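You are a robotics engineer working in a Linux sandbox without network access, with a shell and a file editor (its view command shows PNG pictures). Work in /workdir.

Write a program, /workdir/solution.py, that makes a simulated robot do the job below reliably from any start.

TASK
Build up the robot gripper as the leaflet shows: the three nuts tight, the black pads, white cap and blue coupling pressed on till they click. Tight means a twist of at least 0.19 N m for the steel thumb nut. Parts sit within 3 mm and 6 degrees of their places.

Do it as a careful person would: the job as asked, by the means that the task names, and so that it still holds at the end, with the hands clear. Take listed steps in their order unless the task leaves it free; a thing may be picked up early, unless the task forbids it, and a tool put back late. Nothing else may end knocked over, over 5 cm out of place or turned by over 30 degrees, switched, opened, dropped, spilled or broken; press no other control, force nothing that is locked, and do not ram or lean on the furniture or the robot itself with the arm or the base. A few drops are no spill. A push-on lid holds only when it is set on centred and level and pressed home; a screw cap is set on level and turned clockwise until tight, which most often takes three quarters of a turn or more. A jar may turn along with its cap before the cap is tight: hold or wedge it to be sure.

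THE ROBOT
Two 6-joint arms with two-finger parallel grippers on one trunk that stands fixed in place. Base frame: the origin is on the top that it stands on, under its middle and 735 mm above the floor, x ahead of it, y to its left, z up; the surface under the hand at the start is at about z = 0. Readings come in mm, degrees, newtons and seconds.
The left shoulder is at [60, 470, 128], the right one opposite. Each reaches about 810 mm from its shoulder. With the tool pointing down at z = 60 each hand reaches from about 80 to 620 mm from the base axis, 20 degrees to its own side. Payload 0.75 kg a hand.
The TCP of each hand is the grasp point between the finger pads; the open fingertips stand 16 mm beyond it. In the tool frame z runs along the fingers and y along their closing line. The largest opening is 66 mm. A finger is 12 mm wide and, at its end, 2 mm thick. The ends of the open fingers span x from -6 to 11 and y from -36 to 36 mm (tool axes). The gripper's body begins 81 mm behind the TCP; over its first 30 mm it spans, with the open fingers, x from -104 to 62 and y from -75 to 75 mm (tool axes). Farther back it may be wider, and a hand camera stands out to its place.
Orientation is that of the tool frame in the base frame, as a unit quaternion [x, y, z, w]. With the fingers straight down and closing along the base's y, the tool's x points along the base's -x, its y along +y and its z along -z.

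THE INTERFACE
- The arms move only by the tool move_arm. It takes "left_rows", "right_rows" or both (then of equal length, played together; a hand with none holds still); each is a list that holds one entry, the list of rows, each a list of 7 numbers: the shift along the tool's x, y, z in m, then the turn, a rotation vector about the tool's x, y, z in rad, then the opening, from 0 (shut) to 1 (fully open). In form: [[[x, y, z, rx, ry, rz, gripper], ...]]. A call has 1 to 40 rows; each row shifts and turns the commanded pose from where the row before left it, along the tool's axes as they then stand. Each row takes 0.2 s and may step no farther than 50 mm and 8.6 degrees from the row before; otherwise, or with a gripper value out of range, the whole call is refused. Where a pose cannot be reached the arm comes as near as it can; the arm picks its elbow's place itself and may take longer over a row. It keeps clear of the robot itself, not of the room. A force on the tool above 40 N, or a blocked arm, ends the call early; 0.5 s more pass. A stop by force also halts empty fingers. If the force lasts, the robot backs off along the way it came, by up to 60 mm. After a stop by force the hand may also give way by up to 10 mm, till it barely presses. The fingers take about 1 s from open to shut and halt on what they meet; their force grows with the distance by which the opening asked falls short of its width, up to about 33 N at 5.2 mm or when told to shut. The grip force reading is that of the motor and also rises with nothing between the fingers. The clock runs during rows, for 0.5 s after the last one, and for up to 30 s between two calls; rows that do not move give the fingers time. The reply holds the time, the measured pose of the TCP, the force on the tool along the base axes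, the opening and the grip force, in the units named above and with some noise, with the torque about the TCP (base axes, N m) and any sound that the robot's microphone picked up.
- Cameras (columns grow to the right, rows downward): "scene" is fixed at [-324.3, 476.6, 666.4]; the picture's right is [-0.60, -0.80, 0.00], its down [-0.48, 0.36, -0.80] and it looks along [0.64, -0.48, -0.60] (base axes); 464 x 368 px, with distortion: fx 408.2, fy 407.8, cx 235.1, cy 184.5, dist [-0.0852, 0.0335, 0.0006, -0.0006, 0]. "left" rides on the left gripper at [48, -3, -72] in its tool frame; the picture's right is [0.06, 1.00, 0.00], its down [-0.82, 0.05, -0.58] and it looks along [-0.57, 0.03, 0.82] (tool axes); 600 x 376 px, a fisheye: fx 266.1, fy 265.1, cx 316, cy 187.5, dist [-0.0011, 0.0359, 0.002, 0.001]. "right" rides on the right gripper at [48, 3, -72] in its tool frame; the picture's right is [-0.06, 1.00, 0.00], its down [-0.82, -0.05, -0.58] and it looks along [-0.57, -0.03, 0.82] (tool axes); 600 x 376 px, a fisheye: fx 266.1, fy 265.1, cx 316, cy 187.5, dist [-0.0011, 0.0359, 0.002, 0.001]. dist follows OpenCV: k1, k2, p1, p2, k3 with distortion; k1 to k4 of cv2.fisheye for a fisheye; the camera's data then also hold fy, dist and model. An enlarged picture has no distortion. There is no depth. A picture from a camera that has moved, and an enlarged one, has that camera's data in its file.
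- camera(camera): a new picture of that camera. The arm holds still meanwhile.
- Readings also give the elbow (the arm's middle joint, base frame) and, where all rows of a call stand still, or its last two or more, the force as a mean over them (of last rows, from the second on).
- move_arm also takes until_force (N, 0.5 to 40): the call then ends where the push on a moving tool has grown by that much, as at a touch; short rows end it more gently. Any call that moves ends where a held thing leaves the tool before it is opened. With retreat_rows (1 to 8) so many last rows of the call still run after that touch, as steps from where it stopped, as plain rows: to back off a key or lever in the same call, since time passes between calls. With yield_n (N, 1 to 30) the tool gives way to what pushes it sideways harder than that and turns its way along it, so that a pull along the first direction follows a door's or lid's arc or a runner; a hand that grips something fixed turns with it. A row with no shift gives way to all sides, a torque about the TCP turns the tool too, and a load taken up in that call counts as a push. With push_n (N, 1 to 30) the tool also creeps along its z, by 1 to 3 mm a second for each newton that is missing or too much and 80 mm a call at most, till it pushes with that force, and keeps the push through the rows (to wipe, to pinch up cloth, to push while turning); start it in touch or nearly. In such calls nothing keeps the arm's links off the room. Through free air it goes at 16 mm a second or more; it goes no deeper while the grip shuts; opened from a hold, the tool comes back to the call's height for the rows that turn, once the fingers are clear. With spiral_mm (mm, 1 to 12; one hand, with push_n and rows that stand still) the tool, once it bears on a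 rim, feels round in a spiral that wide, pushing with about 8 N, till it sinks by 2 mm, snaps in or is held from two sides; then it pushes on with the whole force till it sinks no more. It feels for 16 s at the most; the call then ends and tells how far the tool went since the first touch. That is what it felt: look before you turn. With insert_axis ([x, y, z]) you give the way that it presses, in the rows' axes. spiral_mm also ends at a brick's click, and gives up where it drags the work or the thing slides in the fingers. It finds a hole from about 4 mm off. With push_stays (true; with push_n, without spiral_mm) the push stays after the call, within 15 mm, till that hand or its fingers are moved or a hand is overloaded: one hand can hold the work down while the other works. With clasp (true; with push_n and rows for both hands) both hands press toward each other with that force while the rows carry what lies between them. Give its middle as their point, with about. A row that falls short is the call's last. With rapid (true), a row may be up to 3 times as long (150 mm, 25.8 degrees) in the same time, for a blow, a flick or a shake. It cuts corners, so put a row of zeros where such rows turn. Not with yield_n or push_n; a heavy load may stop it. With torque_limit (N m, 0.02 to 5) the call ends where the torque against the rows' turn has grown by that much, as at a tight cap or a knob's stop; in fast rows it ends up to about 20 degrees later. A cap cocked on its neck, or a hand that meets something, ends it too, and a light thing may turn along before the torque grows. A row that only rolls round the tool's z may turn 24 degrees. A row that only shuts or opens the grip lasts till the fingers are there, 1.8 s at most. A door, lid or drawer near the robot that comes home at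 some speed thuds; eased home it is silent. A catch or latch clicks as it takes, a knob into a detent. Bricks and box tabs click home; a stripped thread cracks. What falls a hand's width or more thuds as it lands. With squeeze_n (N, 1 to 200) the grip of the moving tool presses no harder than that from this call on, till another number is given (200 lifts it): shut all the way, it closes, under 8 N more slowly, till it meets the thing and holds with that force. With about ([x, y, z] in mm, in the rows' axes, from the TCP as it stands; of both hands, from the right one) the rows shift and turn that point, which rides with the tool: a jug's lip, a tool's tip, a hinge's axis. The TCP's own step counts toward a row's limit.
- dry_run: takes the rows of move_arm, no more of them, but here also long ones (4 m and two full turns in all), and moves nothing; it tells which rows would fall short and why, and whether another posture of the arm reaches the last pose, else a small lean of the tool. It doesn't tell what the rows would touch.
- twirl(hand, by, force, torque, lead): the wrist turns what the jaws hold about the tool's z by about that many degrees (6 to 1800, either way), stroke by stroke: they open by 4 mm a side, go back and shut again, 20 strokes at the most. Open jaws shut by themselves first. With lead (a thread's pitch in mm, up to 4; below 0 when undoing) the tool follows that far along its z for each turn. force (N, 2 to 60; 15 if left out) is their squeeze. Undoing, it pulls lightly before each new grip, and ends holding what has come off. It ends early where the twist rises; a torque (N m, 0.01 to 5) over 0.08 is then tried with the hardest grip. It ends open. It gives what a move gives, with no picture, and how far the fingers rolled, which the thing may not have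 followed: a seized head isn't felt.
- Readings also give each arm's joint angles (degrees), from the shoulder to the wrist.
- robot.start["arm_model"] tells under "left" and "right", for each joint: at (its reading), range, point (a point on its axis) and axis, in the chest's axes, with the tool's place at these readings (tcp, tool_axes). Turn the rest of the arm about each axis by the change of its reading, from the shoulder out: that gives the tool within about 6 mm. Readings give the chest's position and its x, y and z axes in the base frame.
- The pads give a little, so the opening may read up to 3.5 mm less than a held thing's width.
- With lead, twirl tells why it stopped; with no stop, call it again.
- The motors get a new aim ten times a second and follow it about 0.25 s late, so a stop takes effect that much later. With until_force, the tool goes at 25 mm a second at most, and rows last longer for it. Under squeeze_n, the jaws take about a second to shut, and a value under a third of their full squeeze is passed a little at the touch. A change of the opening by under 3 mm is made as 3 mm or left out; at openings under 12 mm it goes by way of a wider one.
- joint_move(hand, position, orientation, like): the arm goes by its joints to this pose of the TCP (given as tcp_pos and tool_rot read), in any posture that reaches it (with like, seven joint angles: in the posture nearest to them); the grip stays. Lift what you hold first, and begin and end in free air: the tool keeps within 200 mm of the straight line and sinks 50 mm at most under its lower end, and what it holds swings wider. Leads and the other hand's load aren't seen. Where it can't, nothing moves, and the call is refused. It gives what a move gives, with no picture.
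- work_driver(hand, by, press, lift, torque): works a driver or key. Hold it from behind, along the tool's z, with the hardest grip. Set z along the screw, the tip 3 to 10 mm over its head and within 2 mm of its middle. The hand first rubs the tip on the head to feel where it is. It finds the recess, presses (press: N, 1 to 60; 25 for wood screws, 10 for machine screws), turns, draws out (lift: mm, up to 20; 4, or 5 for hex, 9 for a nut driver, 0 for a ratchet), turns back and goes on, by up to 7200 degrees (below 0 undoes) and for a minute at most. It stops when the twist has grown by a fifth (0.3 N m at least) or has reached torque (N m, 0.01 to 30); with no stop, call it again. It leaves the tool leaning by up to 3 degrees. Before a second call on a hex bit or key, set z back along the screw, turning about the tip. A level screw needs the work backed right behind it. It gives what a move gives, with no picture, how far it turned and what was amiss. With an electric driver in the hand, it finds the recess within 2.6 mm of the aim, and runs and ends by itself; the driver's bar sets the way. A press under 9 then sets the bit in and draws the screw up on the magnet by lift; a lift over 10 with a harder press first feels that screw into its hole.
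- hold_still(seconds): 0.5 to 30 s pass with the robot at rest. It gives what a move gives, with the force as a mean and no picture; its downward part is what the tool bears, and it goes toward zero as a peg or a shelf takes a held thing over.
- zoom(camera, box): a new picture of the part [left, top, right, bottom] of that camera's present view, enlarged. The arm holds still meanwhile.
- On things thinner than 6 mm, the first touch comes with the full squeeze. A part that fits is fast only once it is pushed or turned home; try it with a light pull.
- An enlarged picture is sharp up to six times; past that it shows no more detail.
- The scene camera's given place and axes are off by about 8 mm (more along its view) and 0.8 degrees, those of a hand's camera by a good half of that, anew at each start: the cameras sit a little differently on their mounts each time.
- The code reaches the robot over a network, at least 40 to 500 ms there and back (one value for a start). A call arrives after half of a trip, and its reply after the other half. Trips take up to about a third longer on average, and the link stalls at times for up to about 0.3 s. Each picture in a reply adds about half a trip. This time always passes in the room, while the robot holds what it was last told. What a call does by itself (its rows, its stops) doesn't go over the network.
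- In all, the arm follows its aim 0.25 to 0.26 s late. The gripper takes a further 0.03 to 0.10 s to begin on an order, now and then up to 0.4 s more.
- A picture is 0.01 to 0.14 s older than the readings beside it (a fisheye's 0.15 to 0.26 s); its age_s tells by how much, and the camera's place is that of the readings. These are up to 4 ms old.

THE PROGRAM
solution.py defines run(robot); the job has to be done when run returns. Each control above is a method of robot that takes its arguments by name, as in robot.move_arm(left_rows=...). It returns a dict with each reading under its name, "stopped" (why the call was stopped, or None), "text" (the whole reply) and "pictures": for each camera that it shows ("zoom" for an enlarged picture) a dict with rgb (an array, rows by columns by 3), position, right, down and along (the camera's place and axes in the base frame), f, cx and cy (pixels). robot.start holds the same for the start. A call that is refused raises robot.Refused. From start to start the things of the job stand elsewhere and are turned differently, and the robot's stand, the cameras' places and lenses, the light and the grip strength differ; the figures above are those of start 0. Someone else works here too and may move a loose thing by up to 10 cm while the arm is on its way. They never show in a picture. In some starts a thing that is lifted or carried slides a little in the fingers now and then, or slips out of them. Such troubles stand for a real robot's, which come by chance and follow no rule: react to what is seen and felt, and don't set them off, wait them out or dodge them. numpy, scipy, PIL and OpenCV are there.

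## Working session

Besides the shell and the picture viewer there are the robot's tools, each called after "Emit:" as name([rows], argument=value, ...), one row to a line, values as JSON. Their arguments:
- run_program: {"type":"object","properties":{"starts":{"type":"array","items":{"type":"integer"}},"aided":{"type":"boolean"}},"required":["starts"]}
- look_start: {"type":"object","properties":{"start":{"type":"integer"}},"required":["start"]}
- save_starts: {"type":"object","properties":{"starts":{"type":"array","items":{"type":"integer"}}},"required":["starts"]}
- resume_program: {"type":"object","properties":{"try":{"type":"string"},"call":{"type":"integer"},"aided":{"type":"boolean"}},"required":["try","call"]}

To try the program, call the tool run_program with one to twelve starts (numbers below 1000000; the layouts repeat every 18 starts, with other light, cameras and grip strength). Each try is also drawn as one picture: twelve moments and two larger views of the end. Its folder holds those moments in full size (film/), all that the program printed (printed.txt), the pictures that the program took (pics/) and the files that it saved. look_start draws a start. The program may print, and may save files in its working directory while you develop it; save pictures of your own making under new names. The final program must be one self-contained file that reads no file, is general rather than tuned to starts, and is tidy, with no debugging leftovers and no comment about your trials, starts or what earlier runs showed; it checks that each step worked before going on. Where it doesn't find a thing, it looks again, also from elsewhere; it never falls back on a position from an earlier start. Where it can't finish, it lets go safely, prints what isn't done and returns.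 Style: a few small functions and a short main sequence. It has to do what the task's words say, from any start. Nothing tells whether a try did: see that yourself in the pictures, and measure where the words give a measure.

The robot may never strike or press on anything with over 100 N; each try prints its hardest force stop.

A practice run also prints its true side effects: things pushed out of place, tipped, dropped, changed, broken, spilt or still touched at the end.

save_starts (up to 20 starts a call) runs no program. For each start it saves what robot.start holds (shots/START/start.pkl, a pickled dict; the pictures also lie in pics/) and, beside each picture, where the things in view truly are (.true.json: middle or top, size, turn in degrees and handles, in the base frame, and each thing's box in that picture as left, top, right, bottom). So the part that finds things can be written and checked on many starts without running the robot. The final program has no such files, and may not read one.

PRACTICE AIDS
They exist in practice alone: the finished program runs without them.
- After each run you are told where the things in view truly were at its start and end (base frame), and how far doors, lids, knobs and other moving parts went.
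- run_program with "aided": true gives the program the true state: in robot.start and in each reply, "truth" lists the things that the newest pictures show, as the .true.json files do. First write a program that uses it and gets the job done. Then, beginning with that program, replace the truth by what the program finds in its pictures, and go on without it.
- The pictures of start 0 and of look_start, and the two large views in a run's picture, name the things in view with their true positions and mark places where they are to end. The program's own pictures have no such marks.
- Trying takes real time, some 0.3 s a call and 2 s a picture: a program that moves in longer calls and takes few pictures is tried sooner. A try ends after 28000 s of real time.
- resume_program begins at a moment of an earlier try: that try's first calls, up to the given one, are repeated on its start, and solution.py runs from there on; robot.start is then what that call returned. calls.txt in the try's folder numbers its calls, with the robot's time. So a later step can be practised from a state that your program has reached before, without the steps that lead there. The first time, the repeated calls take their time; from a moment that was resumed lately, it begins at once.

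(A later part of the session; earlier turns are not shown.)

```bash
cd /workdir; cat src/e_parts.py src/g_scene.py src/j_plan.py
```

```text
# ---------------------------------------------------------------- the kit

WOOD, GREY, GOLD, RED, BLUE, CORK, OTHER, HIDDEN = range(8)
TOP = 58.0  # the height of the body's top, in which its frame lies


def body_shape():
    shape = Shape(2.0).drum(79.5, -TOP, -12)
    for slot in map(rz, (0, 120, 240)):
        turned = yaw_of(slot)
        shape.ring(79.7, 0, first=turned + 10, last=turned + 110)
        shape.path([(78.6, 12.73), (27, 12.73), (27, -12.73), (78.6, -12.73)], 0, slot)
        shape.hull(apply(slot, [(x, y, z) for z in (-12, 0) for x, y in [(22, 12.8), (0, 25.5)] + [
            (79.5 * np.cos(a), 79.5 * np.sin(a)) for a in np.radians(np.linspace(9.3, 110.7, 9))]]))
        shape.ring(4, -2.58, *apply(slot, [43, 0, 0])[:2])
        for side in (-32, 32):
            shape.ring(4.36, 0.89, *apply(slot @ rz(side), [68, 0, 0])[:2])
    shape.drum(26.8, -12, 0).ring(2.95, 44.6).rod(3.99, 0, 43.6)
    return shape.ring(2.98, 11.5, -61.9).rod(3.92, 0, 10.5, -61.9)


def star_shape():
    shape = Shape().drum(11, 0, 8).ring(5.35, 8).ring(5.35, 0)
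    for angle in (0, 120, 240):
        for z in (0, 8):
            shape.path([(9.8, 4.9), (40.5, 4.9), (40.5, -4.9), (9.8, -4.9)], z, rz(angle))
            shape.ring(11, z, first=angle + 27, last=angle + 93)
        shape.block((0, 40.5), (-4.9, 4.9), (0, 8), rz(angle))
    return shape


def spring_shape():
    shape = Shape(0.7).rod(7.4, 0, 25.4).ring(6, 25.4)
    for z in np.linspace(0.6, 25.4, 7):
        shape.ring(7.4, z)
    return shape


def cork_shape():
    shape = Shape(2.0).box((-45.8, 45.8), (-69.8, 69.8), (0, 15))
    for y in (-48, 0, 48):
        shape.ring(5.5, 15, -26, y).ring(4, 15, 26, y)
    return shape


Grasp = collections.namedtuple("Grasp", "tool width cost")  # tool: the TCP's pose in the part's frame
PINCH = shift(TIP_X, 0, TIP_Z - 4)  # the point between the fingertips, in the tool's frame
ACROSS, ALONG, ENDS = np.eye(4), rz(90), rx(90)  # the fingers close along a part's y, x or z
LEANS = [0, 8, 16, 24, 31, 38, 45, 52, 60, 75, 90, 105, 120, 128, 135, 142, 150, 165, 180]


class Kind:
    """A sort of part. Its frame lies in the middle of its underside as it is built in."""

    def __init__(self, name, colour, shape, holds, rests, period=360, flips=False, shade=(0.4, 9.0), fill=0.7,
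                 squeeze=200):
        """holds: (point, closing line, width, cost); rests: the ways it can lie; period: of its turning symmetry;
        shade: its brightness over the table's; fill: the least share of it that shows its colour."""
        self.name, self.colour, self.shape, self.shade, self.fill = name, colour, shape, shade, fill
        self.period, self.squeeze = period, squeeze
        self.points = np.vstack(shape.corners)
        self.middle = shift(z=self.points[:, 2].max() / 2)
        self.size = np.linalg.norm(self.points - self.middle[:3, 3], axis=1).max()
        self.rests = [self.laid(rest) for rest in rests]
        self.turns = np.array([rz(angle) for angle in range(0, 360, period)])
        self.flip = self.middle @ rx(180) @ inv(self.middle)
        self.alike = np.vstack([self.turns, self.flip @ self.turns][:1 + flips])
        self.grasps = [Grasp(shift(*point) @ line @ ry(180 + lean) @ rz(half) @ shift(z=-back) @ inv(PINCH), width,
                             cost + 9 * back)
                       for point, line, width, cost in holds for lean in LEANS + [-a for a in LEANS[1:-1]]
                       for half in ((0,) if period < 120 and line is ACROSS else (0, 180)) for back in (0, 1.5, 3)]

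    def laid(self, rest):
        """Its pose when it lies on the table that way, with its middle over the origin."""
        pose = rest @ inv(self.middle)
        return shift(z=-apply(pose, self.points)[:, 2].min()) @ pose


BODY = body_shape()
UP, LYING, OVER = np.eye(4), ry(90), rx(180)
JAW = Kind("base jaw", GREY,
           Shape().box((-23.9, 23.9), (-11.9, 11.9), (0, 20)).ring(6.1, 20, -10).ring(6.1, 0, -10)
           .rod(2.85, 20, 47.3, 13).ring(2.4, 48, 13),
           [((0, 0, 17), ACROSS, 24, 0), ((0, 0, 10), ACROSS, 24, 3), ((-14, 0, 12), ACROSS, 24, 20),
            ((14, 0, 12), ACROSS, 24, 20), ((0, 0, 10), ALONG, 48, 25)],
           [UP, rx(90), rx(-90), ry(90), ry(-90)], shade=(0.75, 9), fill=0.3)
DOWEL = Kind("brass dowel", GOLD,
             Shape(0.7).rod(5, 1, 20).ring(4, 21).ring(5, 20).ring(5, 1).ring(4, 0).drum(4, 0, 21),
             [((0, 0, 16.5), ACROSS, 10, 0), ((0, 0, 10.5), ACROSS, 10, 3), ((0, 0, 10.5), ENDS, 21, 30)],
             [UP, LYING], 15, True, fill=0.45)
FINGER = Kind("red finger", RED,
              Shape().box((-30.9, 30.9), (-10.9, 10.9), (0, 12)).ring(4.5, 12, 19).ring(6.2, 12, -4).ring(4.5, 0, 19)
              .ring(6.2, 0, -4).ring(8, 15, -21).ring(5.1, 15, -21).drum(8, 12, 15, -21),
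              [((0, 0, 6), ACROSS, 22, 0), ((-16, 0, 6), ACROSS, 22, 20), ((16, 0, 6), ACROSS, 22, 20),
               ((0, 0, 6), ALONG, 62, 45)],
              [UP, rx(90), rx(-90), OVER @ ry(-2.9)], fill=0.55)
NUT = Kind("thumb nut", GREY,
           Shape().rod(12.8, 5, 14).ring(12, 15).ring(4.15, 15).ring(11.8, 4).drum(11.8, 4, 15)
           .ring(9.45, 4).ring(9.45, 0).ring(3.4, 0).drum(9.45, 0, 4),
           [((-2.7, 0, 7), ACROSS, 26, 0), ((0, 0, 7.5), ENDS, 15, 30)], [UP, LYING, OVER], 15,
           shade=(0.75, 9), fill=0.3)
SPRING = Kind("spring", GREY, spring_shape(), [((0, 0, 20), ACROSS, 15, 0), ((0, 0, 13), ACROSS, 15, 5)],
              [UP, LYING], 15, True, shade=(0.7, 9), fill=0.15, squeeze=18)
STAR = Kind("yellow star", GOLD, star_shape(), [((22, 0, 5), ACROSS, 10, 0), ((32, 0, 5), ACROSS, 10, 20)],
            [UP], 120, True)
COUPLING = Kind("blue coupling", BLUE,
                Shape(0.7).rod(8, 0.5, 20.5).ring(8, 0.5).ring(5.25, 0).ring(8, 20.5).ring(6.5, 22).drum(6.5, 0, 22)
                .rod(5.5, 22, 25).ring(5.5, 25).ring(2.1, 25),
                [((0, 0, 15), ACROSS, 16, 0), ((0, 0, 10), ACROSS, 16, 10), ((0, 0, 20), ACROSS, 16, 40),
                 ((0, 0, 2), ACROSS, 16, 40), ((0, 0, 12.5), ENDS, 25, 30)],
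                [LYING, UP, OVER], 15, fill=0.3)
CAP = Kind("white cap", GREY,
           Shape(0.7).rod(8.5, 0, 12).ring(8.5, 0).ring(4.2, 0).ring(8.5, 12).ring(7, 13.5).drum(7, 0, 13.5),
           [((0, 0, 7), ACROSS, 17, 0), ((0, 0, 7), ENDS, 13.5, 30)], [UP, LYING, OVER], 15, shade=(1.1, 9))
PAD = Kind("black pad", GREY,
           Shape(0.7).rod(4, 1, 10).ring(3, 0).ring(4, 1).ring(7.55, 10).rod(8.15, 11, 37).ring(7, 39).drum(7, 10, 39),
           [((0, 0, 28), ACROSS, 16.5, 0), ((0, 0, 21), ACROSS, 16.5, 10), ((0, 0, 36), ACROSS, 16.5, 40),
            ((0, 0, 12), ACROSS, 16.5, 40), ((0, 0, 19.5), ENDS, 39, 30)],
           [LYING, OVER], 15, shade=(0, 0.75))
KINDS = (JAW, DOWEL, FINGER, NUT, SPRING, STAR, COUPLING, CAP, PAD)
PRESSED = (COUPLING, CAP, PAD)

# The leaflet's steps. pose: in the body's frame; entry: how far above that the part meets its pin or hole;
# rest: how far above it the part is let go, or stops until it is screwed or pressed.
Seat = collections.namedtuple("Seat", "name kind slot pose entry rest")
SEATS = [Seat(kind.name + ("" if slot is None else f" {slot + 1}"), kind, slot, rz(120 * (slot or 0)) @ pose, entry, rest)
         for kind, slots, pose, entry, rest in (
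             (JAW, range(3), shift(53.5, 0, -12), 12, 0), (DOWEL, range(3), shift(43, 0, -2.6), 10.6, 0),
             (FINGER, range(3), shift(47, 0, 8), 28, 0), (NUT, range(3), shift(66, 0, 20), 16, 6.5),
             (SPRING, [None], shift(), 44.6, 8), (STAR, [None], rz(60) @ shift(z=26), 18.6, 0),
             (COUPLING, [None], shift(-61.9), 11.5, 4), (CAP, [None], shift(z=35.2), 9.4, 2),
             (PAD, range(3), shift(26, 0, 13.4), 9.6, 2)) for slot in slots]


# ---------------------------------------------------------------- what stands on the table

class Thing:
    def __init__(self, shape, pose, kind=None, loose=False):
        self.shape, self.pose, self.kind, self.loose, self.score = shape, pose, kind, loose, 0.0


class Scene:
    """The things that are known, and the ways of an arm among them."""

    def __init__(self, arms):
        stand = Shape().drum(50, 0, 62).block((-22, 22), (-22, 22), (0, 700), ry(-12))
        feet = [Thing(Shape().drum(76, 0, 190), shift(*shoulder(side)[:2])) for side in SIGN]
        # The thin plates under the feet; their frames lie on the side toward the work.
        self.plates = [Thing(Shape().drum(112, 0, 1, -65, -65 * s), foot.pose @ shift(65, 65 * s))
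                       for foot, s in zip(feet, SIGN.values())]
        self.fixtures = [Thing(stand, np.eye(4))] + feet + self.plates
        self.arms, self.busy, self.body, self.things, self.built = arms, None, None, [], {}
        self.random = np.random.default_rng(0)
        self.filled = None  # the seat in which a part has been left that is not yet known to be home
        self.setbacks = []  # the tool poses at which something has gone wrong with the present sort of part

    def gaps(self, points, but=(), most=40.0):
        """Per point: how far it is from the nearest thing, if that is no farther than most."""
        gaps = np.full(len(points), most)
        for thing in self.fixtures + self.things:
            near = np.linalg.norm(points - thing.pose[:3, 3], axis=1) < thing.shape.radius + most
            if thing not in but and near.any():
                gaps[near] = np.minimum(gaps[near], thing.shape.gaps(apply(inv(thing.pose), points[near])))
        return gaps

    def room_for(self, tool, width, but=(), floor=1.0):
        """The least that is left to spare between the gripper and any thing, or floor times that to the table."""
        points, needs = skin(round(width))
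        points = apply(tool, points)
        over = floor * (points[:, 2] - needs).min()
        return over if over < 0 else min(over, (self.gaps(points, but) - needs).min())

    def way_up(self, tool, width):
        """The way up from a pose, along the open fingers' faces, that leaves them the most room."""
        def room(angle):
            up = apply(turn(angle * tool[:3, 1]), upward(tool))
            rooms = [min(self.room_for(shift(*far * up) @ tool, width), far / 4) for far in (12, 24, 38, 54, 70)]
            return sum(rooms) + 3 * min(rooms) - 0.25 * abs(angle)

        return apply(turn(max((0, 18, -18, 36, -36), key=room) * tool[:3, 1]), upward(tool))

    def go(self, arm, goal):
        """Take an arm to a posture, with the other one parked out of its way."""
        for other in self.arms:
            if other is not arm and effort(other.joints, PARKED) > 30:
                self.travel(other, PARKED)
        self.busy = arm
        self.travel(arm, goal)

    def travel(self, arm, goal):
        """Take an arm to a posture: up, over whatever lies between, and down."""
        def room(q):
            tool = forward(arm.side, q)
            load = apply(tool, arm.load)
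            return min(self.gaps(load).min(), load[:, 2].min(),
                       *(self.room_for(tool, width) for width in {arm.width, arm.opening or arm.width}))

        best = None
        for height in (0, 80, 110, 140, 170, 210, 260, 320):
            rises = [max(height - forward(arm.side, q)[2, 3], 0) for q in (arm.joints, goal)]
            via = [raised(arm.side, q, rise) for q, rise in zip((arm.joints, goal), rises)]
            across = via[:1] + sweep(arm.side, via, 12)
            gone = 12 * np.arange(len(across))
            needs = np.minimum(0.4 * np.minimum(rises[0] + gone, rises[1] + gone[::-1]) - 1, 22)
            worst = min(room(q) - need for q, need in zip(across, needs))
            if best is None or worst > best[0] + 1:
                best = worst, via
            if worst >= 0:
                break
        path = sweep(arm.side, [arm.joints, *best[1], goal]) or [goal]
        before = path[-2] if len(path) > 1 else arm.joints
        arm.follow([(arm.joints * 2 + path[0]) / 3, *path[:-1], (before + goal * 2) / 3, goal, goal])
        if arm.adrift:
            arm.align()
        arm.learn(0.7)


PARKED = np.array([5.0, -25, 110, 0, 95, 0])
DOWN = ry(180)  # the tool pointing straight down
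SIGHT = 14.0  # the camera sees best along a line this far off the tool's axis


def viewing_pose(arm, point, far, yaw, lean):
    """The tool pose that shows a point from that far, along a line that leans from the vertical."""
    tool = rz(yaw) @ ry(lean + SIGHT) @ DOWN
    sight = apply(tool @ ry(-SIGHT), [0, 0, far])
    return shift(*(point - sight - apply(tool, arm.mount[:3, 3]))) @ tool


def effort(a, b):
    return np.abs((a - b) * [2, 1, 1, 0.5, 0.5, 0.25]).sum()


def vantage(scene, arm, point, far, leans=(0, -15, 15, -30, 30), yaws=range(0, 360, 20)):
    """The cost and the posture of the handiest view of a point, or None."""
    options = []
    for yaw, lean in itertools.product(yaws, leans):
        q = inverse(arm.side, viewing_pose(arm, point, far, yaw, lean))
        if arm.spare(q) > 0:
            options.append((effort(q, arm.joints) + 8 * abs(lean) + abs(q[3]), q))
    options.sort(key=lambda option: option[0])
    return next((o for o in options if scene.room_for(forward(arm.side, o[1]), FULL) > 18), None)


# ---------------------------------------------------------------- choosing arms and grasps

Stand = collections.namedtuple("Stand", "cost part opening")  # the part's pose, and how wide the fingers open there
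Plan = collections.namedtuple("Plan", "cost arm grasp take put")
Job = collections.namedtuple("Job", "cost arm thing seat goals")  # with no seat, the goals are poses on the table
HOVER = 10.0  # how far over its entry a held part is first looked at
DETOUR = 70.0  # the cost of putting a part down and taking it again


def middle_of(thing):
    return (thing.pose @ thing.kind.middle if thing.kind else thing.pose)[:3, 3]


def seat_pose(scene, seat):
    """Where a part belongs, going by the part that it sits on as that was seen."""
    hosts = {DOWEL: JAW, FINGER: JAW, NUT: JAW, PAD: FINGER}
    host = next((s for s in SEATS if s.kind is hosts.get(seat.kind) and s.slot == seat.slot), None)
    return scene.body.pose @ (scene.built[host.name] @ inv(host.pose) @ seat.pose if host else seat.pose)


def strain(arm, tools, lift):
    """Per tool pose: what its tilt and the arm's posture cost, there and that much higher."""
    tilt = np.degrees(np.arccos(np.clip(-tools[:, 2, 2], -1, 1)))
    roll = np.degrees(np.arcsin(np.minimum(np.abs(tools[:, 2, 1]), 1)))
    off_foot = np.hypot(*(tools[:, :2, 3] - 12 * tools[:, :2, 2] - shoulder(arm.side)[:2]).T)
    cost = 0.5 * tilt + np.maximum(tilt - 35, 0) + 1.5 * roll + 6 * np.maximum(150 - off_foot, 0)
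    cost[(tilt > 64) | (roll > 32) | (off_foot < 134)] = np.inf
    able = np.isfinite(cost)
    for q in (inverse(arm.side, shift(z=height) @ tools[able]) for height in (0, lift)):
        spare = arm.spare(q)
        awkward = 0.06 * np.abs(q[:, 3]) + 0.01 * np.abs(q[:, 5]) + np.maximum(10 - spare, 0) + np.maximum(48 - q[:, 2], 0)
        cost[able] += np.where(spare > 0, awkward, np.inf)
    return cost


def best_stand(scene, arm, grasp, parts, lift, budget, but):
    """The cheapest of these poses of a part at which an arm can open that grasp, or None."""
    tools = parts @ grasp.tool
    costs, best = strain(arm, tools, lift), None
    for tool in scene.setbacks:
        costs += 40 * (np.linalg.norm((tools - tool)[:, :3] * [50, 50, 50, 1], axis=(1, 2)) < 35)
    for k in np.argsort(costs):
        if costs[k] >= budget:
            break
        room, opening = -np.inf, None
        for gap in (6, 4, 2.5, 1.8):
            width = min(grasp.width + 2 * gap, FULL)
            found = min(scene.room_for(tools[k], width, but, floor=20), (width - grasp.width) / 2 - 1)
            if found > room:
                room, opening = found, width
            if room > gap - 3 or room < -6:
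                break
        cost = costs[k] + 12 * max(3.5 - room, 0) + 60 * max(0.8 - room, 0)
        if room > -0.5 and cost < budget:
            budget, best = cost, Stand(cost, parts[k], opening)
    return best


def plan(scene, thing, seat, goals, arms, starts=None, budget=420.0):
    """The cheapest way to take a part (where it is, or at one of the starts) to one of the goals in one grasp, or None."""
    kind, best, lift = thing.kind, None, seat.entry - seat.rest + HOVER if seat else 25
    starts, but = (thing.pose @ kind.alike, ()) if starts is None else (starts, [thing])
    grasps = [g for g in kind.grasps if not (seat and kind is NUT) or g.tool[2, 2] < -0.999]
    bounds = [(g.cost + strain(arm, starts @ g.tool, 25).min(), arm, g) for arm in arms for g in grasps]
    bounds = [(cost, strain(arm, goals @ g.tool, lift).min(), arm, g) for cost, arm, g in bounds if cost < budget]
    for first, second, arm, grasp in sorted(bounds, key=lambda b: b[0] + b[1]):
        if first + second >= budget - 1:
            break
        take = best_stand(scene, arm, grasp, starts, 25, budget - grasp.cost - second, but)
        put = take and best_stand(scene, arm, grasp, goals, lift, budget - grasp.cost - take.cost, [thing])
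        if put:
            budget = grasp.cost + take.cost + put.cost
            best = Plan(budget, arm, grasp, take, put)
    return best


def goals_at(scene, seat):
    return seat_pose(scene, seat) @ shift(z=seat.rest) @ seat.kind.turns


def free_spots(scene, arm, but=()):
    """A few spots of the table, well within an arm's reach, with the most room round them."""
    spots = np.array(list(itertools.product(range(90, 450, 20), range(-360, 361, 20), [8])), float)
    spots = spots[np.abs(np.linalg.norm((spots - shoulder(arm.side))[:, :2], axis=1) - 380) < 160]
    room, chosen = scene.gaps(spots, but, 90) - 0.03 * np.abs(spots[:, 1]), []
    while len(chosen) < 7 and (room.max() > 35 or not chosen):
        chosen.append(spots[room.argmax()])
        room[np.linalg.norm(spots - chosen[-1], axis=1) < 75] = -np.inf
    return [shift(x, y) for x, y, _ in chosen]


def detours(scene, thing, seat, budget):
    """Jobs that put a part down where it is easiest to take to its seat, or at least somehow else."""
    kind = thing.kind
    for arm, rest in itertools.product(scene.arms, kind.rests):
        if np.linalg.norm((middle_of(thing) - shoulder(arm.side))[:2]) > 720:
            continue
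        poses = np.array([spot @ rz(yaw) @ rest for spot in free_spots(scene, arm, [thing]) for yaw in range(0, 360, 20)])
        second = plan(scene, thing, seat, goals_at(scene, seat), scene.arms, poses, budget - DETOUR)
        options = second and [(second.take.part @ kind.alike, second.cost + DETOUR), (poses, second.cost + 2 * DETOUR)]
        anyhow = scene.random.permutation(poses)[:24], DETOUR * (4 if abs(rest[2, 2] - thing.pose[2, 2]) > 0.5 else 8)
        for goals, extra in [*(options or ()), anyhow]:
            first = plan(scene, thing, None, goals, [arm], budget=budget - extra)
            if first:
                budget = first.cost + extra
                yield Job(budget, arm, thing, None, goals)


def choose(scene, seats):
    """The cheapest next job toward filling one of these seats, or None; parts near the body come first."""
    things = sorted((t for t in scene.things if t.kind is seats[0].kind), key=lambda t: distance(t.pose, scene.body.pose))
    best = Job(700.0, None, None, None, None)
    for thing, seat in itertools.product(things[:len(seats)], seats):
        way = plan(scene, thing, seat, goals_at(scene, seat), scene.arms, budget=min(best.cost, 420))
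        if way:
            best = Job(way.cost, way.arm, thing, seat, goals_at(scene, seat))
    for thing in things[:len(seats)]:
        if best.cost > DETOUR + 25:
            best = min([best, *detours(scene, thing, best.seat or seats[0], best.cost)], key=lambda job: job.cost)
    return best if best.arm else None
```

```bash
cd /workdir; cat src/k_handle.py src/l_fasten.py
```

```text
# ---------------------------------------------------------------- taking a part and laying it down

def sight_part(scene, job):
    """Look at a job's part from close by; gives it as it is seen now."""
    spot = middle_of(job.thing)
    look_over(scene, job.arm, spot, (170, 210, 260), 80)
    near = [t for t in scene.things if t.kind is job.thing.kind and np.linalg.norm(middle_of(t) - spot) < 25]
    if not near:
        raise Mishap("the part is not where it was")
    return min(near, key=lambda t: np.linalg.norm(middle_of(t) - spot))


def hover_over(scene, thing, way):
    """Bring the open fingers to just over a part and look at it once more; gives its pose and the way back from it."""
    arm, kind, part = way.arm, thing.kind, way.take.part
    tool = part @ way.grasp.tool
    up = scene.way_up(tool, way.take.opening)
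    clear = (min(apply(part, kind.shape.corners[0])[:, 2].max() - (tool @ PINCH)[2, 3], 14) + 7) / up[2]
    arm.opening = way.take.opening
    scene.go(arm, inverse(arm.side, shift(*(clear + 26) * up) @ tool))
    arm.reach(shift(*(clear + 3) * up) @ tool, 3, tries=2, up=up)
    view = arm.look(middle_of(thing), kind.size + 15)
    view.screens += [(t.shape, t.pose) for t in scene.things if t is not thing]
    tilt = 3 if apply(part, kind.points)[:, 2].min() > 8 else 0.4
    sigma, frame = np.array([2, 2, 1.2, tilt, tilt, 3]), level_frame(kind, part)
    near, far = (fit([view], kind.shape, part, sigma * size, frame) for size in (1, [2, 2, 2, 1.5, 1.5, 2.3]))
    if kind in (NUT, CAP):
        other, score, _ = fit([view], kind.shape, part @ kind.flip, sigma * [1.5, 1.5, 1, 1, 1, 1], frame)
        say('    flipped', round(score, 2), [round(evidence(view, kind.shape, p)) for p in (other, near[0], far[0])])  # DEV
        if score > 0.55 and evidence(view, kind.shape, other) > max(evidence(view, kind.shape, t[0]) for t in (near, far)) + 5:
            thing.pose, thing.score = other, 2.0
            raise Mishap("the part lies the other way round")
    part, score, _ = far if far[1] > near[1] + 0.08 else near
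    say('    closer', round(score, 2), six_of(inv(tool) @ part @ way.grasp.tool), 'z', round(apply(part, kind.points)[:, 2].min(), 1), 'up', up)  # DEV
    if score < 0.4:
        scene.things.remove(thing)
        raise Mishap("the part does not show under the fingers")
    return part, clear * up


def lift_out(scene, arm):
    """Lift what is held, first drawing it away from a neighbour that is close or overhangs it."""
    def room(aside):
        tools = {z: shift(*aside, z) @ arm.pose for z in (2, 10, 18, 26, 42, 58, 74)}
        rooms = [min(scene.gaps(apply(tool, arm.load)).min(), scene.room_for(tool, arm.width)) - z / 15
                 for z, tool in tools.items()]
        return min(*rooms, 2) - 0.03 * np.hypot(*aside)

    aside = max((far * rz(angle)[:2, 0] for far in (0, 6, 12) for angle in range(0, 360, 45 if far else 360)), key=room)
    if aside.any():
        arm.line(shift(*aside, 2) @ arm.aim, 4)
    arm.line(shift(z=26) @ arm.aim, 8)


def pick(scene, thing, way):
    """Close the fingers on a part and lift it."""
    arm, grasp = way.arm, way.grasp
    part, back = hover_over(scene, thing, way)
    tool = part @ grasp.tool
    arm.reach(shift(*back) @ tool, 0.8, up=unit(back))
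    arm.line(tool, 4)
    for _ in range(3):
        high = (arm.pose @ PINCH - tool @ PINCH)[2, 3]
        if high > 1.2:
            arm.line(shift(z=-min(high, 2.5)) @ arm.aim, 4)
    off = (inv(arm.pose) @ tool @ PINCH - PINCH)[:3, 3]
    if np.linalg.norm(off) > 5:
        raise Mishap("the fingers have not got round the part")
    arm.grip(0, squeeze_n=thing.kind.squeeze)
    say('    shut', arm.width, 'of', grasp.width, arm.reply[arm.side + '_grasp_force'], 'off', off)  # DEV
    if not -4.5 < arm.width - grasp.width < 2:
        arm.grip(way.take.opening + 2)
        raise Mishap("the fingers have not closed on the part")
    scene.things.remove(thing)
    arm.kind, arm.held = thing.kind, shift(off[0], 0, off[2]) @ inv(grasp.tool)
    lift_out(scene, arm)
    sight_held(scene, arm)


def sight_held(scene, arm, margin=0.14):
    """Bring the pose of the part between the fingers up to date; it has slid if that matches better by the margin."""
    view = arm.look((arm.pose @ arm.held @ arm.kind.middle)[:3, 3], max(arm.kind.size + 6, 28))
    view.screens.append((scene.body.shape, scene.body.pose))
    pinch = view.tool @ PINCH
    still = fit([view], arm.kind.shape, view.tool @ arm.held, [0.6, 0.3, 0.6, 0.7, 1.5, 0.7], pinch)
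    slid = max((fit([view], arm.kind.shape, pinch @ ry(swing) @ inv(PINCH) @ arm.held, [4, 0.5, 4, 1.5, 10, 1.5], pinch)
                for swing in (range(-75, 76, 15) if still[1] < 0.45 else [0])), key=lambda t: t[1])
    say('    held', [(six_of(inv(PINCH) @ inv(view.tool) @ t[0] @ inv(arm.held) @ PINCH), round(t[1], 2)) for t in (still, slid)])  # DEV
    pose, score, _ = slid if slid[1] > still[1] + margin else still
    if score < 0.35:
        raise Mishap("the part does not show between the fingers")
    arm.held = inv(view.tool) @ pose


def check_hold(scene, arm, part):
    """Make sure that the held part, as it sits in the fingers, can be brought to that pose."""
    tool = part @ inv(arm.held)
    if arm.spare(inverse(arm.side, tool)) < -3 or scene.room_for(tool, arm.width) < -3.5:
        raise Mishap("the part sits badly in the fingers")


def let_go(scene, arm, opening):
    """Open the fingers and lift them clear."""
    arm.kind = None
    arm.grip(opening)
    arm.rise(30, scene.way_up(arm.pose, opening))


def lay_down(scene, arm, stand):
    """Put the held part on the table."""
    scene.go(arm, inverse(arm.side, shift(z=26) @ stand.part @ inv(arm.held)))
    with contextlib.suppress(Mishap):
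        sight_held(scene, arm)
    check_hold(scene, arm, stand.part)
    arm.reach(shift(z=7) @ stand.part @ inv(arm.held), 2, arm.held, 3)
    arm.line(shift(z=-1.5 - (arm.pose @ arm.held - stand.part)[2, 3]) @ arm.aim, 2.5)
    scene.things.append(Thing(arm.kind.shape, stand.part, arm.kind, True))
    let_go(scene, arm, stand.opening)


def put_aside(scene, arm):
    """Put the held part on the table, wherever and however that is handiest; else as it hangs in the fingers."""
    kind, grasp = arm.kind, Grasp(inv(arm.held), arm.width + 1.5, 0)
    spots = np.array([spot @ rz(yaw) for spot in free_spots(scene, arm) for yaw in range(0, 360, 45)])
    poses = np.array([spot @ rest @ same for spot in spots for rest in kind.rests for same in kind.alike[::2]])
    tools = spots @ shift(z=max(arm.load[:, 2].max(), TIP_Z + 2)) @ DOWN
    hanging = Stand(0, tools[strain(arm, tools, 25).argmin()] @ arm.held, FULL)
    lay_down(scene, arm, best_stand(scene, arm, grasp, poses, 25, 1000, ()) or hanging)


# ---------------------------------------------------------------- setting a part in its seat

def sight_body(scene, view):
    """Bring the body's pose up to date with a view."""
    body = scene.body
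    level = shift(*body.pose[:2, 3], TOP) @ rz(yaw_of(body.pose))
    for size in (1, 4):
        pose, score, _ = fit([view], body.shape, level, np.array([1.5, 1.5, 1, 0.4, 0.4, 0.7]) * size)
        say('    body', six_of(inv(level) @ pose), round(score, 2))  # DEV
        if score > 0.5:
            body.pose = pose
            return


def tool_for(scene, arm, seat, turned, lift):
    """The tool pose that holds the part that far over its seat, turned like a given pose."""
    goal = max(seat_pose(scene, seat) @ seat.kind.turns, key=lambda p: (p[:3, :3] * turned[:3, :3]).sum())
    if seat.kind.period < 120:
        goal = goal @ rz(yaw_of(inv(goal) @ turned))
    return goal @ shift(z=lift) @ inv(arm.held)


def height_over(scene, arm, seat):
    return (inv(seat_pose(scene, seat)) @ arm.pose @ arm.held)[2, 3]


def offer(scene, arm, seat, turned, margin):
    """Bring the held part to just over its pin or hole, by sight."""
    for attempt in range(5):
        if attempt < 2:
            sight_held(scene, arm, margin)
        view = arm.look(((arm.pose @ arm.held @ seat.kind.middle)[:3, 3] + seat_pose(scene, seat)[:3, 3]) / 2, 70)
        view.screens.append((seat.kind.shape, view.tool @ arm.held))
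        sight_body(scene, view)
        off = six_of(inv(tool_for(scene, arm, seat, turned, seat.entry) @ arm.held) @ arm.pose @ arm.held)
        say('    off', off)  # DEV
        if attempt and np.hypot(*off[:2]) < 0.55 + 0.15 * attempt and np.linalg.norm(off[3:]) < 1.5:
            return
        check_hold(scene, arm, tool_for(scene, arm, seat, turned, seat.rest) @ arm.held)
        arm.reach(tool_for(scene, arm, seat, turned, seat.entry + 3.5), 0.5, arm.held)


def lower(scene, arm, seat):
    """Lower the held part straight into its seat; tells whether it has got there."""
    start, top = arm.aim, height_over(scene, arm, seat)
    for height in np.r_[np.arange(seat.entry - 3, seat.rest + 1, -4.0), seat.rest - 1.5, seat.rest - 3.5]:
        arm.line(shift(z=height - top) @ start, 2.5)
        reached = height_over(scene, arm, seat)
        say('    lower', round(height, 1), six_of(inv(seat_pose(scene, seat)) @ arm.pose @ arm.held)[:5], arm.reply[arm.side + '_force'], arm.home)  # DEV
        if reached > height + 5 or reached < seat.rest + 0.5:
            break
    return reached < seat.rest + 2.8


def insert(scene, arm, seat, turned):
    """Put the held part on its pin or in its hole; each new try aims farther away from where it has missed."""
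    above = tool_for(scene, arm, seat, turned, seat.entry + HOVER)
    scene.go(arm, raised(arm.side, inverse(arm.side, above), 26))
    arm.reach(above, 3, arm.held, 1)
    arm.home, misses = False, []
    for margin, far in ((0.14, 0), (0.08, 0.4), (0.03, 0.8), (0.03, 1.2), (0.03, 1.2)):
        aside = max((far * rz(angle)[:2, 0] for angle in range(0, 360, 30)),
                    key=lambda aim: min((np.linalg.norm(aim - miss) for miss in misses), default=0))
        offer(scene, arm, seat._replace(pose=seat.pose @ shift(*aside)), turned, margin)
        if lower(scene, arm, seat) or seat.kind in PRESSED and arm.push(
                lambda: arm.home or height_over(scene, arm, seat) < seat.rest + 3, 11):
            return
        say('    BLOCKED', aside)  # DEV
        misses.append((inv(seat_pose(scene, seat)) @ arm.pose @ arm.held)[:2, 3])
        arm.line(tool_for(scene, arm, seat, turned, seat.entry + HOVER), 6)
    raise Mishap("the part does not go into its seat")


def built_parts(scene, but=None):
    """The shapes and poses of the bare body and of what is built in."""
    return [(BODY, scene.body.pose)] + [(seat.kind.shape, scene.body.pose @ scene.built[seat.name])
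                                        for seat in SEATS if seat.name in scene.built and seat is not but]


def inspect(scene, arm, seat, heights):
    """Look for a part at these heights over its seat; gives the view, how well that shows it, and how high it stands."""
    kind = seat.kind
    view = arm.look((seat_pose(scene, seat) @ shift(z=heights[0]) @ kind.middle)[:3, 3], 60)
    view.screens.append((kind.shape, seat_pose(scene, seat) @ shift(z=heights[0])))
    sight_body(scene, view)
    view.screens, place = view.screens[:1] + built_parts(scene, seat), seat_pose(scene, seat)
    pose, score, _ = max((fit([view], kind.shape, place @ shift(z=height), [0.6, 0.6, 3, 1, 1, 2]) for height in heights),
                         key=lambda t: t[1])
    fill = colour_share(view, kind, pose)
    say('    inspect', six_of(inv(place) @ pose), round(score, 2), round(fill, 2), round(angle_between(view.pose[:3, 3] - place[:3, 3], [0, 0, 1])))  # DEV
    return view, score * min(1.0, fill / 0.6), (inv(place) @ pose)[2, 3]


def examine(scene, arm, seat):
    """Look at a seat, from elsewhere too if need be; gives the view and how high the part stands there, or None."""
    spot = (seat_pose(scene, seat) @ seat.kind.middle)[:3, 3]
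    for lean in (0, 25, -25, 38):
        way = lean and vantage(scene, arm, spot, 150, (lean, 0.7 * lean))
        if way:
            scene.go(arm, way[1])
        view, score, height = inspect(scene, arm, seat, (0, 6, 12)[:2 + bool(lean)])
        if arm.home or score > 0.63 and angle_between(view.pose[:3, 3] - spot, [0, 0, 1]) > 12:
            return view, height
    return view, None


def record(scene, seat, view):
    """Note a part as built in, and where a view shows it and the parts under it."""
    scene.built[seat.name] = inv(scene.body.pose) @ seat_pose(scene, seat)
    for other in SEATS:
        if other.slot == seat.slot and other.name in scene.built:
            view.screens = view.screens[:1] + built_parts(scene, other)
            pose, score, _ = fit([view], other.kind.shape, scene.body.pose @ scene.built[other.name], [0.7, 0.7, 0.1, 0.1, 0.1, 2])
            pose = inv(scene.body.pose) @ pose
            say('    record', other.name, six_of(inv(other.pose) @ pose), round(score, 2))  # DEV
            if score > 0.55:
                scene.built[other.name] = shift(*pose[:2, 3], other.pose[2, 3]) @ rz(yaw_of(pose))
    assemble(scene)


def assemble(scene):
    scene.body.shape = body_shape()
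    for shape, pose in built_parts(scene)[1:]:
        scene.body.shape.join(shape, inv(scene.body.pose) @ pose)


# ---------------------------------------------------------------- screwing down and pressing home

STROKE = 156.0  # how far the wrist rolls to either side
TIGHT = 0.25  # the twist (N m) that has to show in the reading, which holds some 0.04 of the wrist's own friction
ROUND_NUT = 46.0  # how wide the fingers open round a nut


def regrip_nut(scene, arm, seat, angle, squeeze):
    """Let go of a nut on its stud, look at it and take it again with the wrist at that angle; gives its height."""
    arm.grip(ROUND_NUT)
    arm.roll(SIGN[arm.side] * angle)
    _, score, height = inspect(scene, arm, seat, [3])
    if score < 0.45:
        raise Mishap("the nut does not show on its stud")
    place = seat_pose(scene, seat)
    tool = shift(*place[:2, 3], place[2, 3] + 6.5 + 0.6 * max(height, 0) + TIP_Z) @ rz(yaw_of(arm.aim @ DOWN)) @ DOWN
    off = (arm.pose - tool)[:3, 3]
    say('    regrip', off)  # DEV
    if np.hypot(*off[:2]) > 1.3 or abs(off[2]) > 2:
        arm.reach(tool, 0.8, np.eye(4), 4)
    arm.grip(0, squeeze_n=squeeze)
    return height


def twist_tight(arm):
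    """Turn the held nut on, bit by bit, till it takes the twist or the fingers slip; gives the greatest steady twist."""
    twists, most = [0.0, 0.0], 0.0
    while len(twists) < 20 and most < TIGHT + 0.04:
        arm.roll(arm.aimed[5] + 1.5 * SIGN[arm.side], dwell=3)
        twists.append(arm.reply[arm.side + "_moment"][2])
        most = max(most, np.mean(twists[-3:]))
    say('    twist', np.array(twists), round(arm.aimed[5] - arm.joints[5], 1), arm.width)  # DEV
    arm.roll(arm.joints[5] - 0.5 * SIGN[arm.side])
    return most


def screw_down(scene, arm, seat):
    """Screw down the nut that stands on its stud, between the fingers or under them."""
    for _ in range(18):
        arm.line(shift(z=-1) @ arm.aim)
        seated = arm.roll(SIGN[arm.side] * STROKE, torque_limit=0.12)
        arm.line(shift(z=1) @ arm.aim)
        height = regrip_nut(scene, arm, seat, 40 * seated - STROKE, 200 if seated else 20)
        if seated and height < 2.5 and twist_tight(arm) >= TIGHT:
            arm.home = True
            return
    raise Mishap("the nut does not get tight")


def screw_again(scene, arm, seat):
    """Come back to a nut that stands on its stud, and screw it down."""
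    q = inverse(arm.side, shift(*seat_pose(scene, seat)[:3, 3]) @ shift(z=60) @ DOWN)
    arm.opening = ROUND_NUT
    scene.go(arm, np.r_[q[:5], SIGN[arm.side] * STROKE])
    screw_down(scene, arm, seat)
    let_go(scene, arm, ROUND_NUT)


def click_in(arm):
    """Push down till the part has clicked, or as hard as may be."""
    arm.push(lambda: arm.home, 28)
    arm.ease()


def press_on_top(scene, arm, seat):
    """Press a part that stands in its seat with the shut fingertips."""
    tip, top = shift(TIP_X, 0, TIP_Z), seat.kind.middle @ seat.kind.middle
    spot = (seat_pose(scene, seat) @ top)[:3, 3]
    tools = np.array([shift(*spot) @ rz(yaw) @ DOWN @ inv(tip) for yaw in range(0, 360, 15)])
    tool = tools[(strain(arm, tools, 25) - [3 * min(scene.room_for(tool, 0), 8) for tool in tools]).argmin()]
    scene.go(arm, inverse(arm.side, shift(z=45) @ tool))
    arm.grip(0)
    sight_body(scene, arm.look(spot, 70))
    arm.reach(shift(*(seat_pose(scene, seat) @ top)[:3, 3] - spot + [0, 0, seat.entry + 3]) @ tool, 0.7, tip)
    click_in(arm)
    arm.rise(30, upward(arm.aim))
    arm.grip(40)
```

```bash
cd /workdir; cat src/m_main.py src/i_strays.py; for r in runs/035_start*; do echo $r; grep -E "errors" $r/printed.txt | cut -c1-220; done
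```

```text
# ---------------------------------------------------------------- the job

def get_bearings(scene):
    """Find the body, calibrate the arms on it and find the parts; tells whether that has worked."""
    views = survey(scene)
    for arm in scene.arms:
        learn_wood(arm, views)
    if not (find_body(scene, views) or find_body(scene, survey(scene, 60))) or not (calibrate(scene) or calibrate(scene)):
        return False
    for view in views:
        view.place()
    mark_boards(scene, views)
    mark_leaflets(scene, views)
    for view in views:
        take_in(scene, view)
    say([sum(th.kind is k for th in scene.things) for k in KINDS])  # DEV
    return True


def seek(scene, kind, offset):
    """Look afresh and closely at the things that are in doubt, then at the whole table and at what stands on it."""
    doubtful = [t for t in scene.things if t.loose and t.kind in (None, kind)]
    scene.things = [t for t in scene.things if t.kind is not kind]
    for thing in sorted(doubtful, key=lambda t: distance(t.pose, scene.body.pose)):
        arm = min(scene.arms, key=lambda arm: np.linalg.norm(shoulder(arm.side) - middle_of(thing)))
        seen = look_over(scene, arm, middle_of(thing), (170, 210, 260), 80)
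        if any(t.kind is kind for t in seen) and choose(scene, open_seats(scene, kind)):
            return
    for view in survey(scene, offset):
        take_in(scene, view)
    look_for_stray(scene, kind, np.zeros(3), np.inf)


def build_in(scene, arm, seat, stand):
    """Set the held part in its seat, screw it down or press it home, and let go."""
    insert(scene, arm, seat, stand.part)
    checkpoint(scene, f'{len(scene.built)}i', seat=seat.name, stand=tuple(stand))  # DEV
    arm.kind, scene.filled = None, seat
    if seat.kind is NUT:
        screw_down(scene, arm, seat)
    if seat.kind in PRESSED:
        click_in(arm)
    let_go(scene, arm, stand.opening)


def secure(scene, arm, seat):
    """Look at the part left in a seat: note it as built in, bring it home, or count it among the loose ones again."""
    view, height = examine(scene, arm, seat)
    if height is not None and not arm.home and seat.kind in (NUT, *PRESSED):
        (screw_again if seat.kind is NUT else press_on_top)(scene, arm, seat)
        return
    scene.filled = None
    if height is None:
        raise Mishap("the part does not show in its seat")
    if arm.home or height < 4:
        record(scene, seat, view)
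        checkpoint(scene, len(scene.built))  # DEV
    else:
        scene.things.append(Thing(seat.kind.shape, seat_pose(scene, seat) @ shift(z=height), seat.kind, True))


def carry_out(scene, job):
    thing = sight_part(scene, job)
    as_expected = np.abs((thing.pose @ thing.kind.alike - job.thing.pose)[:, 2, 2]).min() < 0.7
    way = (job.seat or as_expected) and plan(scene, thing, job.seat, job.goals, [job.arm])
    say('    seen', round(thing.score, 2), middle_of(thing), describe(way))  # DEV
    if way:
        pick(scene, thing, way)
        check_hold(scene, job.arm, way.put.part)
        checkpoint(scene, f'{len(scene.built)}h', seat=job.seat and job.seat.name, stand=tuple(way.put))  # DEV
        if job.seat:
            build_in(scene, job.arm, job.seat, way.put)
        else:
            lay_down(scene, job.arm, way.put)


def recover(scene, kind, spot):
    """Get the busy hand empty and clear, and look round the spot where its part was last."""
    arm = scene.busy
    if arm.kind and arm.width < 3:
        arm.kind, arm.home, spot = None, False, (arm.pose @ arm.held)[:3, 3] * [1, 1, 0]
        under = [seat for seat in open_seats(scene, kind) if np.hypot(*(seat_pose(scene, seat)[:3, 3] - spot)[:2]) < 8]
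        scene.filled = under[0] if under else None
    if arm.kind:
        arm.rise(30, upward(arm.aim))
        put_aside(scene, arm)
    else:
        let_go(scene, arm, arm.opening or arm.width + 12)
    if not scene.filled:
        arm.opening = FULL
        look_over(scene, arm, spot, (300, 340), 170)
        look_for_stray(scene, kind, spot, 170)


def do_step(scene, kind):
    """Build in all parts of a kind; tells whether that has worked."""
    spot, scene.setbacks = None, []
    for attempt in range(28):
        seats = open_seats(scene, kind)
        if not seats:
            return True
        if len(scene.built) >= UNTIL: return False  # DEV
        try:
            if spot is not None:
                recover(scene, kind, spot)
            job, spot = None if scene.filled else choose(scene, seats), None
            if scene.filled:
                secure(scene, scene.busy, scene.filled)
            elif job:
                say('==', kind.name, job.seat and job.seat.name, job.arm.side, round(job.cost), middle_of(job.thing))  # DEV
                spot = middle_of(job.thing)
                carry_out(scene, job)
                spot = None
                if not job.seat: checkpoint(scene, f'{len(scene.built)}s')  # DEV
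            else:
                seek(scene, kind, 50 * np.sin(2.0 * attempt))
        except Mishap as mishap:
            say('MISHAP', mishap)  # DEV
            scene.setbacks.append(scene.busy.pose)
            spot = scene.busy.pose[:3, 3] * [1, 1, 0] if spot is None else spot
    return False


def run(robot):
    robot = Spy(robot)  # DEV
    scene = Scene([Arm(robot, side) for side in SIGN])
    if resumed(scene): all(do_step(scene, kind) for kind in KINDS)  # DEV
    with contextlib.suppress(Mishap):
        if STATE: raise Mishap  # DEV
        if get_bearings(scene):
            checkpoint(scene, 0)  # DEV
            all(do_step(scene, kind) for kind in KINDS)
    for arm in scene.arms:
        with contextlib.suppress(Mishap):
            if arm.kind:
                put_aside(scene, arm)
            scene.travel(arm, PARKED)
    missing = [seat.name for seat in SEATS if seat.name not in scene.built]
    print("Not done: " + ", ".join(missing) if missing else "The gripper is built up.")


# ---------------------------------------------------------------- finding a part that has fallen on something

def colour_share(view, kind, pose):
    """How much of a part at that pose shows its colour."""
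    shown = colours(view)[silhouette(view, [(kind.shape, pose)]) & (colours(view) != HIDDEN)]
    return (shown == kind.colour).sum() / max(len(shown), 1)


def strike_out(view, thing):
    """Take a thing's own edges out of a view."""
    outline, maps = Outline(view, thing.shape, thing.pose), view.edges(0)
    for pixel, sector in zip(outline.pixels.astype(int).tolist(), outline.sector):
        for near in range(-1, 2):
            cv2.circle(maps[(sector + near) % 12], pixel, 6, 0, -1)
    view.cache = {key: value for key, value in view.cache.items() if key == ("edges", 0) or not isinstance(key, tuple)}


def rough_strays(view, kind, middle):
    """The likeliest few poses of a part that lies at about the height of a point, and within 100 mm of it."""
    steps = np.array([(x, y, 0) for x in range(-10, 11, 2) for y in range(-10, 11, 2)], float)
    spots = [middle + (x, y, 0) for x in range(-88, 89, 22) for y in range(-88, 89, 22) if np.hypot(x, y) < 100]
    tries = []
    for spot, rest in itertools.product(spots, kind.rests):
        for yaw in range(0, kind.period if abs(rest[2, 2]) > 0.9 else 360, 15):
            pose = shift(*spot) @ rz(yaw) @ rest
            outline = Outline(view, kind.shape, pose)
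            if len(outline.points) > 0.25 * len(outline.seen):
                score = outline.support(np.c_[steps @ pose[:3, :3], 0 * steps], 3).mean(1)
                tries.append((score.max(), shift(*steps[score.argmax()]) @ pose))
    tries = sorted(tries, key=lambda t: -t[0])[:150]
    tries = sorted(((score * min(colour_share(view, kind, pose), kind.fill), pose) for score, pose in tries), key=lambda t: -t[0])
    return [pose for score, pose in tries[:10] if score]


def top_of(host):
    return apply(host.pose, host.shape.corners[0])[:, 2].max()


def resting(host, kind, pose):
    """How well (0 to 1) a part at that pose lies on a thing: neither sunk in it, nor in the air, nor beside it."""
    middle = (pose @ kind.middle)[:3, 3]
    points = apply(pose, np.vstack([kind.points, kind.shape.points]))
    gap = host.shape.gaps(apply(inv(host.pose), np.vstack([points, middle]))).min()
    return np.clip(1.3 - abs(gap) / 10, 0, 1) * (middle[2] > 0.8 * top_of(host))


def stray_on(host, views, kind):
    """A part that lies on a fixed thing, flat or tilted, as these views show it; or None."""
    middle = np.r_[host.pose[:2, 3], top_of(host) + 8]
    found = [(0.0, None)]
    for view in views:
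        strike_out(view, host)
    for view in views:
        for pose in rough_strays(view, kind, middle):
            centre = (pose @ kind.middle)[:3, 3]
            frame = shift(*centre) @ turn(np.degrees(np.cross([0, 0, 1], unit(view.pose[:3, 3] - centre))))
            pose = fit(views, kind.shape, pose, [1.5, 1.5, 12, 10, 10, 6], frame)[0]
            pose, score, _ = fit(views, kind.shape, pose, [1, 1, 2, 5, 5, 2], level_frame(kind, pose))
            fill = min(1.0, np.mean([colour_share(other, kind, pose) for other in views]) / kind.fill)
            shown = min(1.0, *(0.3 + in_sight(other, Thing(kind.shape, pose)) for other in views))
            found.append((score * fill * shown * resting(host, kind, pose), pose))
    score, pose = max(found, key=lambda t: t[0])
    say('    stray', kind.name, [(round(s, 2), p is None or (p @ kind.middle)[:3, 3].round(), p is None or p[2, :3]) for s, p in sorted(found, key=lambda t: -t[0])[:3]])  # DEV
    return Thing(kind.shape, pose, kind, True) if score > (0.38 if top_of(host) > 5 else 0.55) else None


def look_on(scene, host, kind):
    """Look from two sides for a part on a fixed thing, and note it."""
    views, spot = [], host.pose[:3, 3]
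    arm = min(scene.arms, key=lambda arm: np.linalg.norm(shoulder(arm.side) - spot) - 200 * (arm is scene.busy))
    arm.opening = FULL
    for leans in ((-16, -8), (22, 12), (0,)):
        way = len(views) < 2 and vantage(scene, arm, spot, 240, leans)
        if way:
            scene.go(arm, way[1])
            views.append(arm.look(spot, 105))
            seen = fit(views[-1:], host.shape, host.pose, [3, 3, 2, 0.6, 0.6, 1])[0]
            views[-1].pose = host.pose @ inv(seen) @ views[-1].pose
    stray = stray_on(host, views, kind)
    scene.things += [stray] if stray else []


def look_for_stray(scene, kind, spot, far):
    """If a part is missing, look for it on the body, the kit's board and the arms' plates, where these are that near a spot."""
    hosts = [t for t in scene.things if not t.loose and len(t.shape.points)] + scene.plates
    for host in sorted(hosts, key=lambda t: distance(t.pose, shift(*spot))):
        if sum(t.kind is kind for t in scene.things) < len(open_seats(scene, kind)) and distance(host.pose, shift(*spot)) < far:
            look_on(scene, host, kind)


runs/035_start54
runs/035_start55
runs/035_start56
runs/035_start57
runs/035_start58
runs/035_start59
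runs/035_start60
runs/035_start61
runs/035_start62
runs/035_start63
runs/035_start64
runs/035_start65
```

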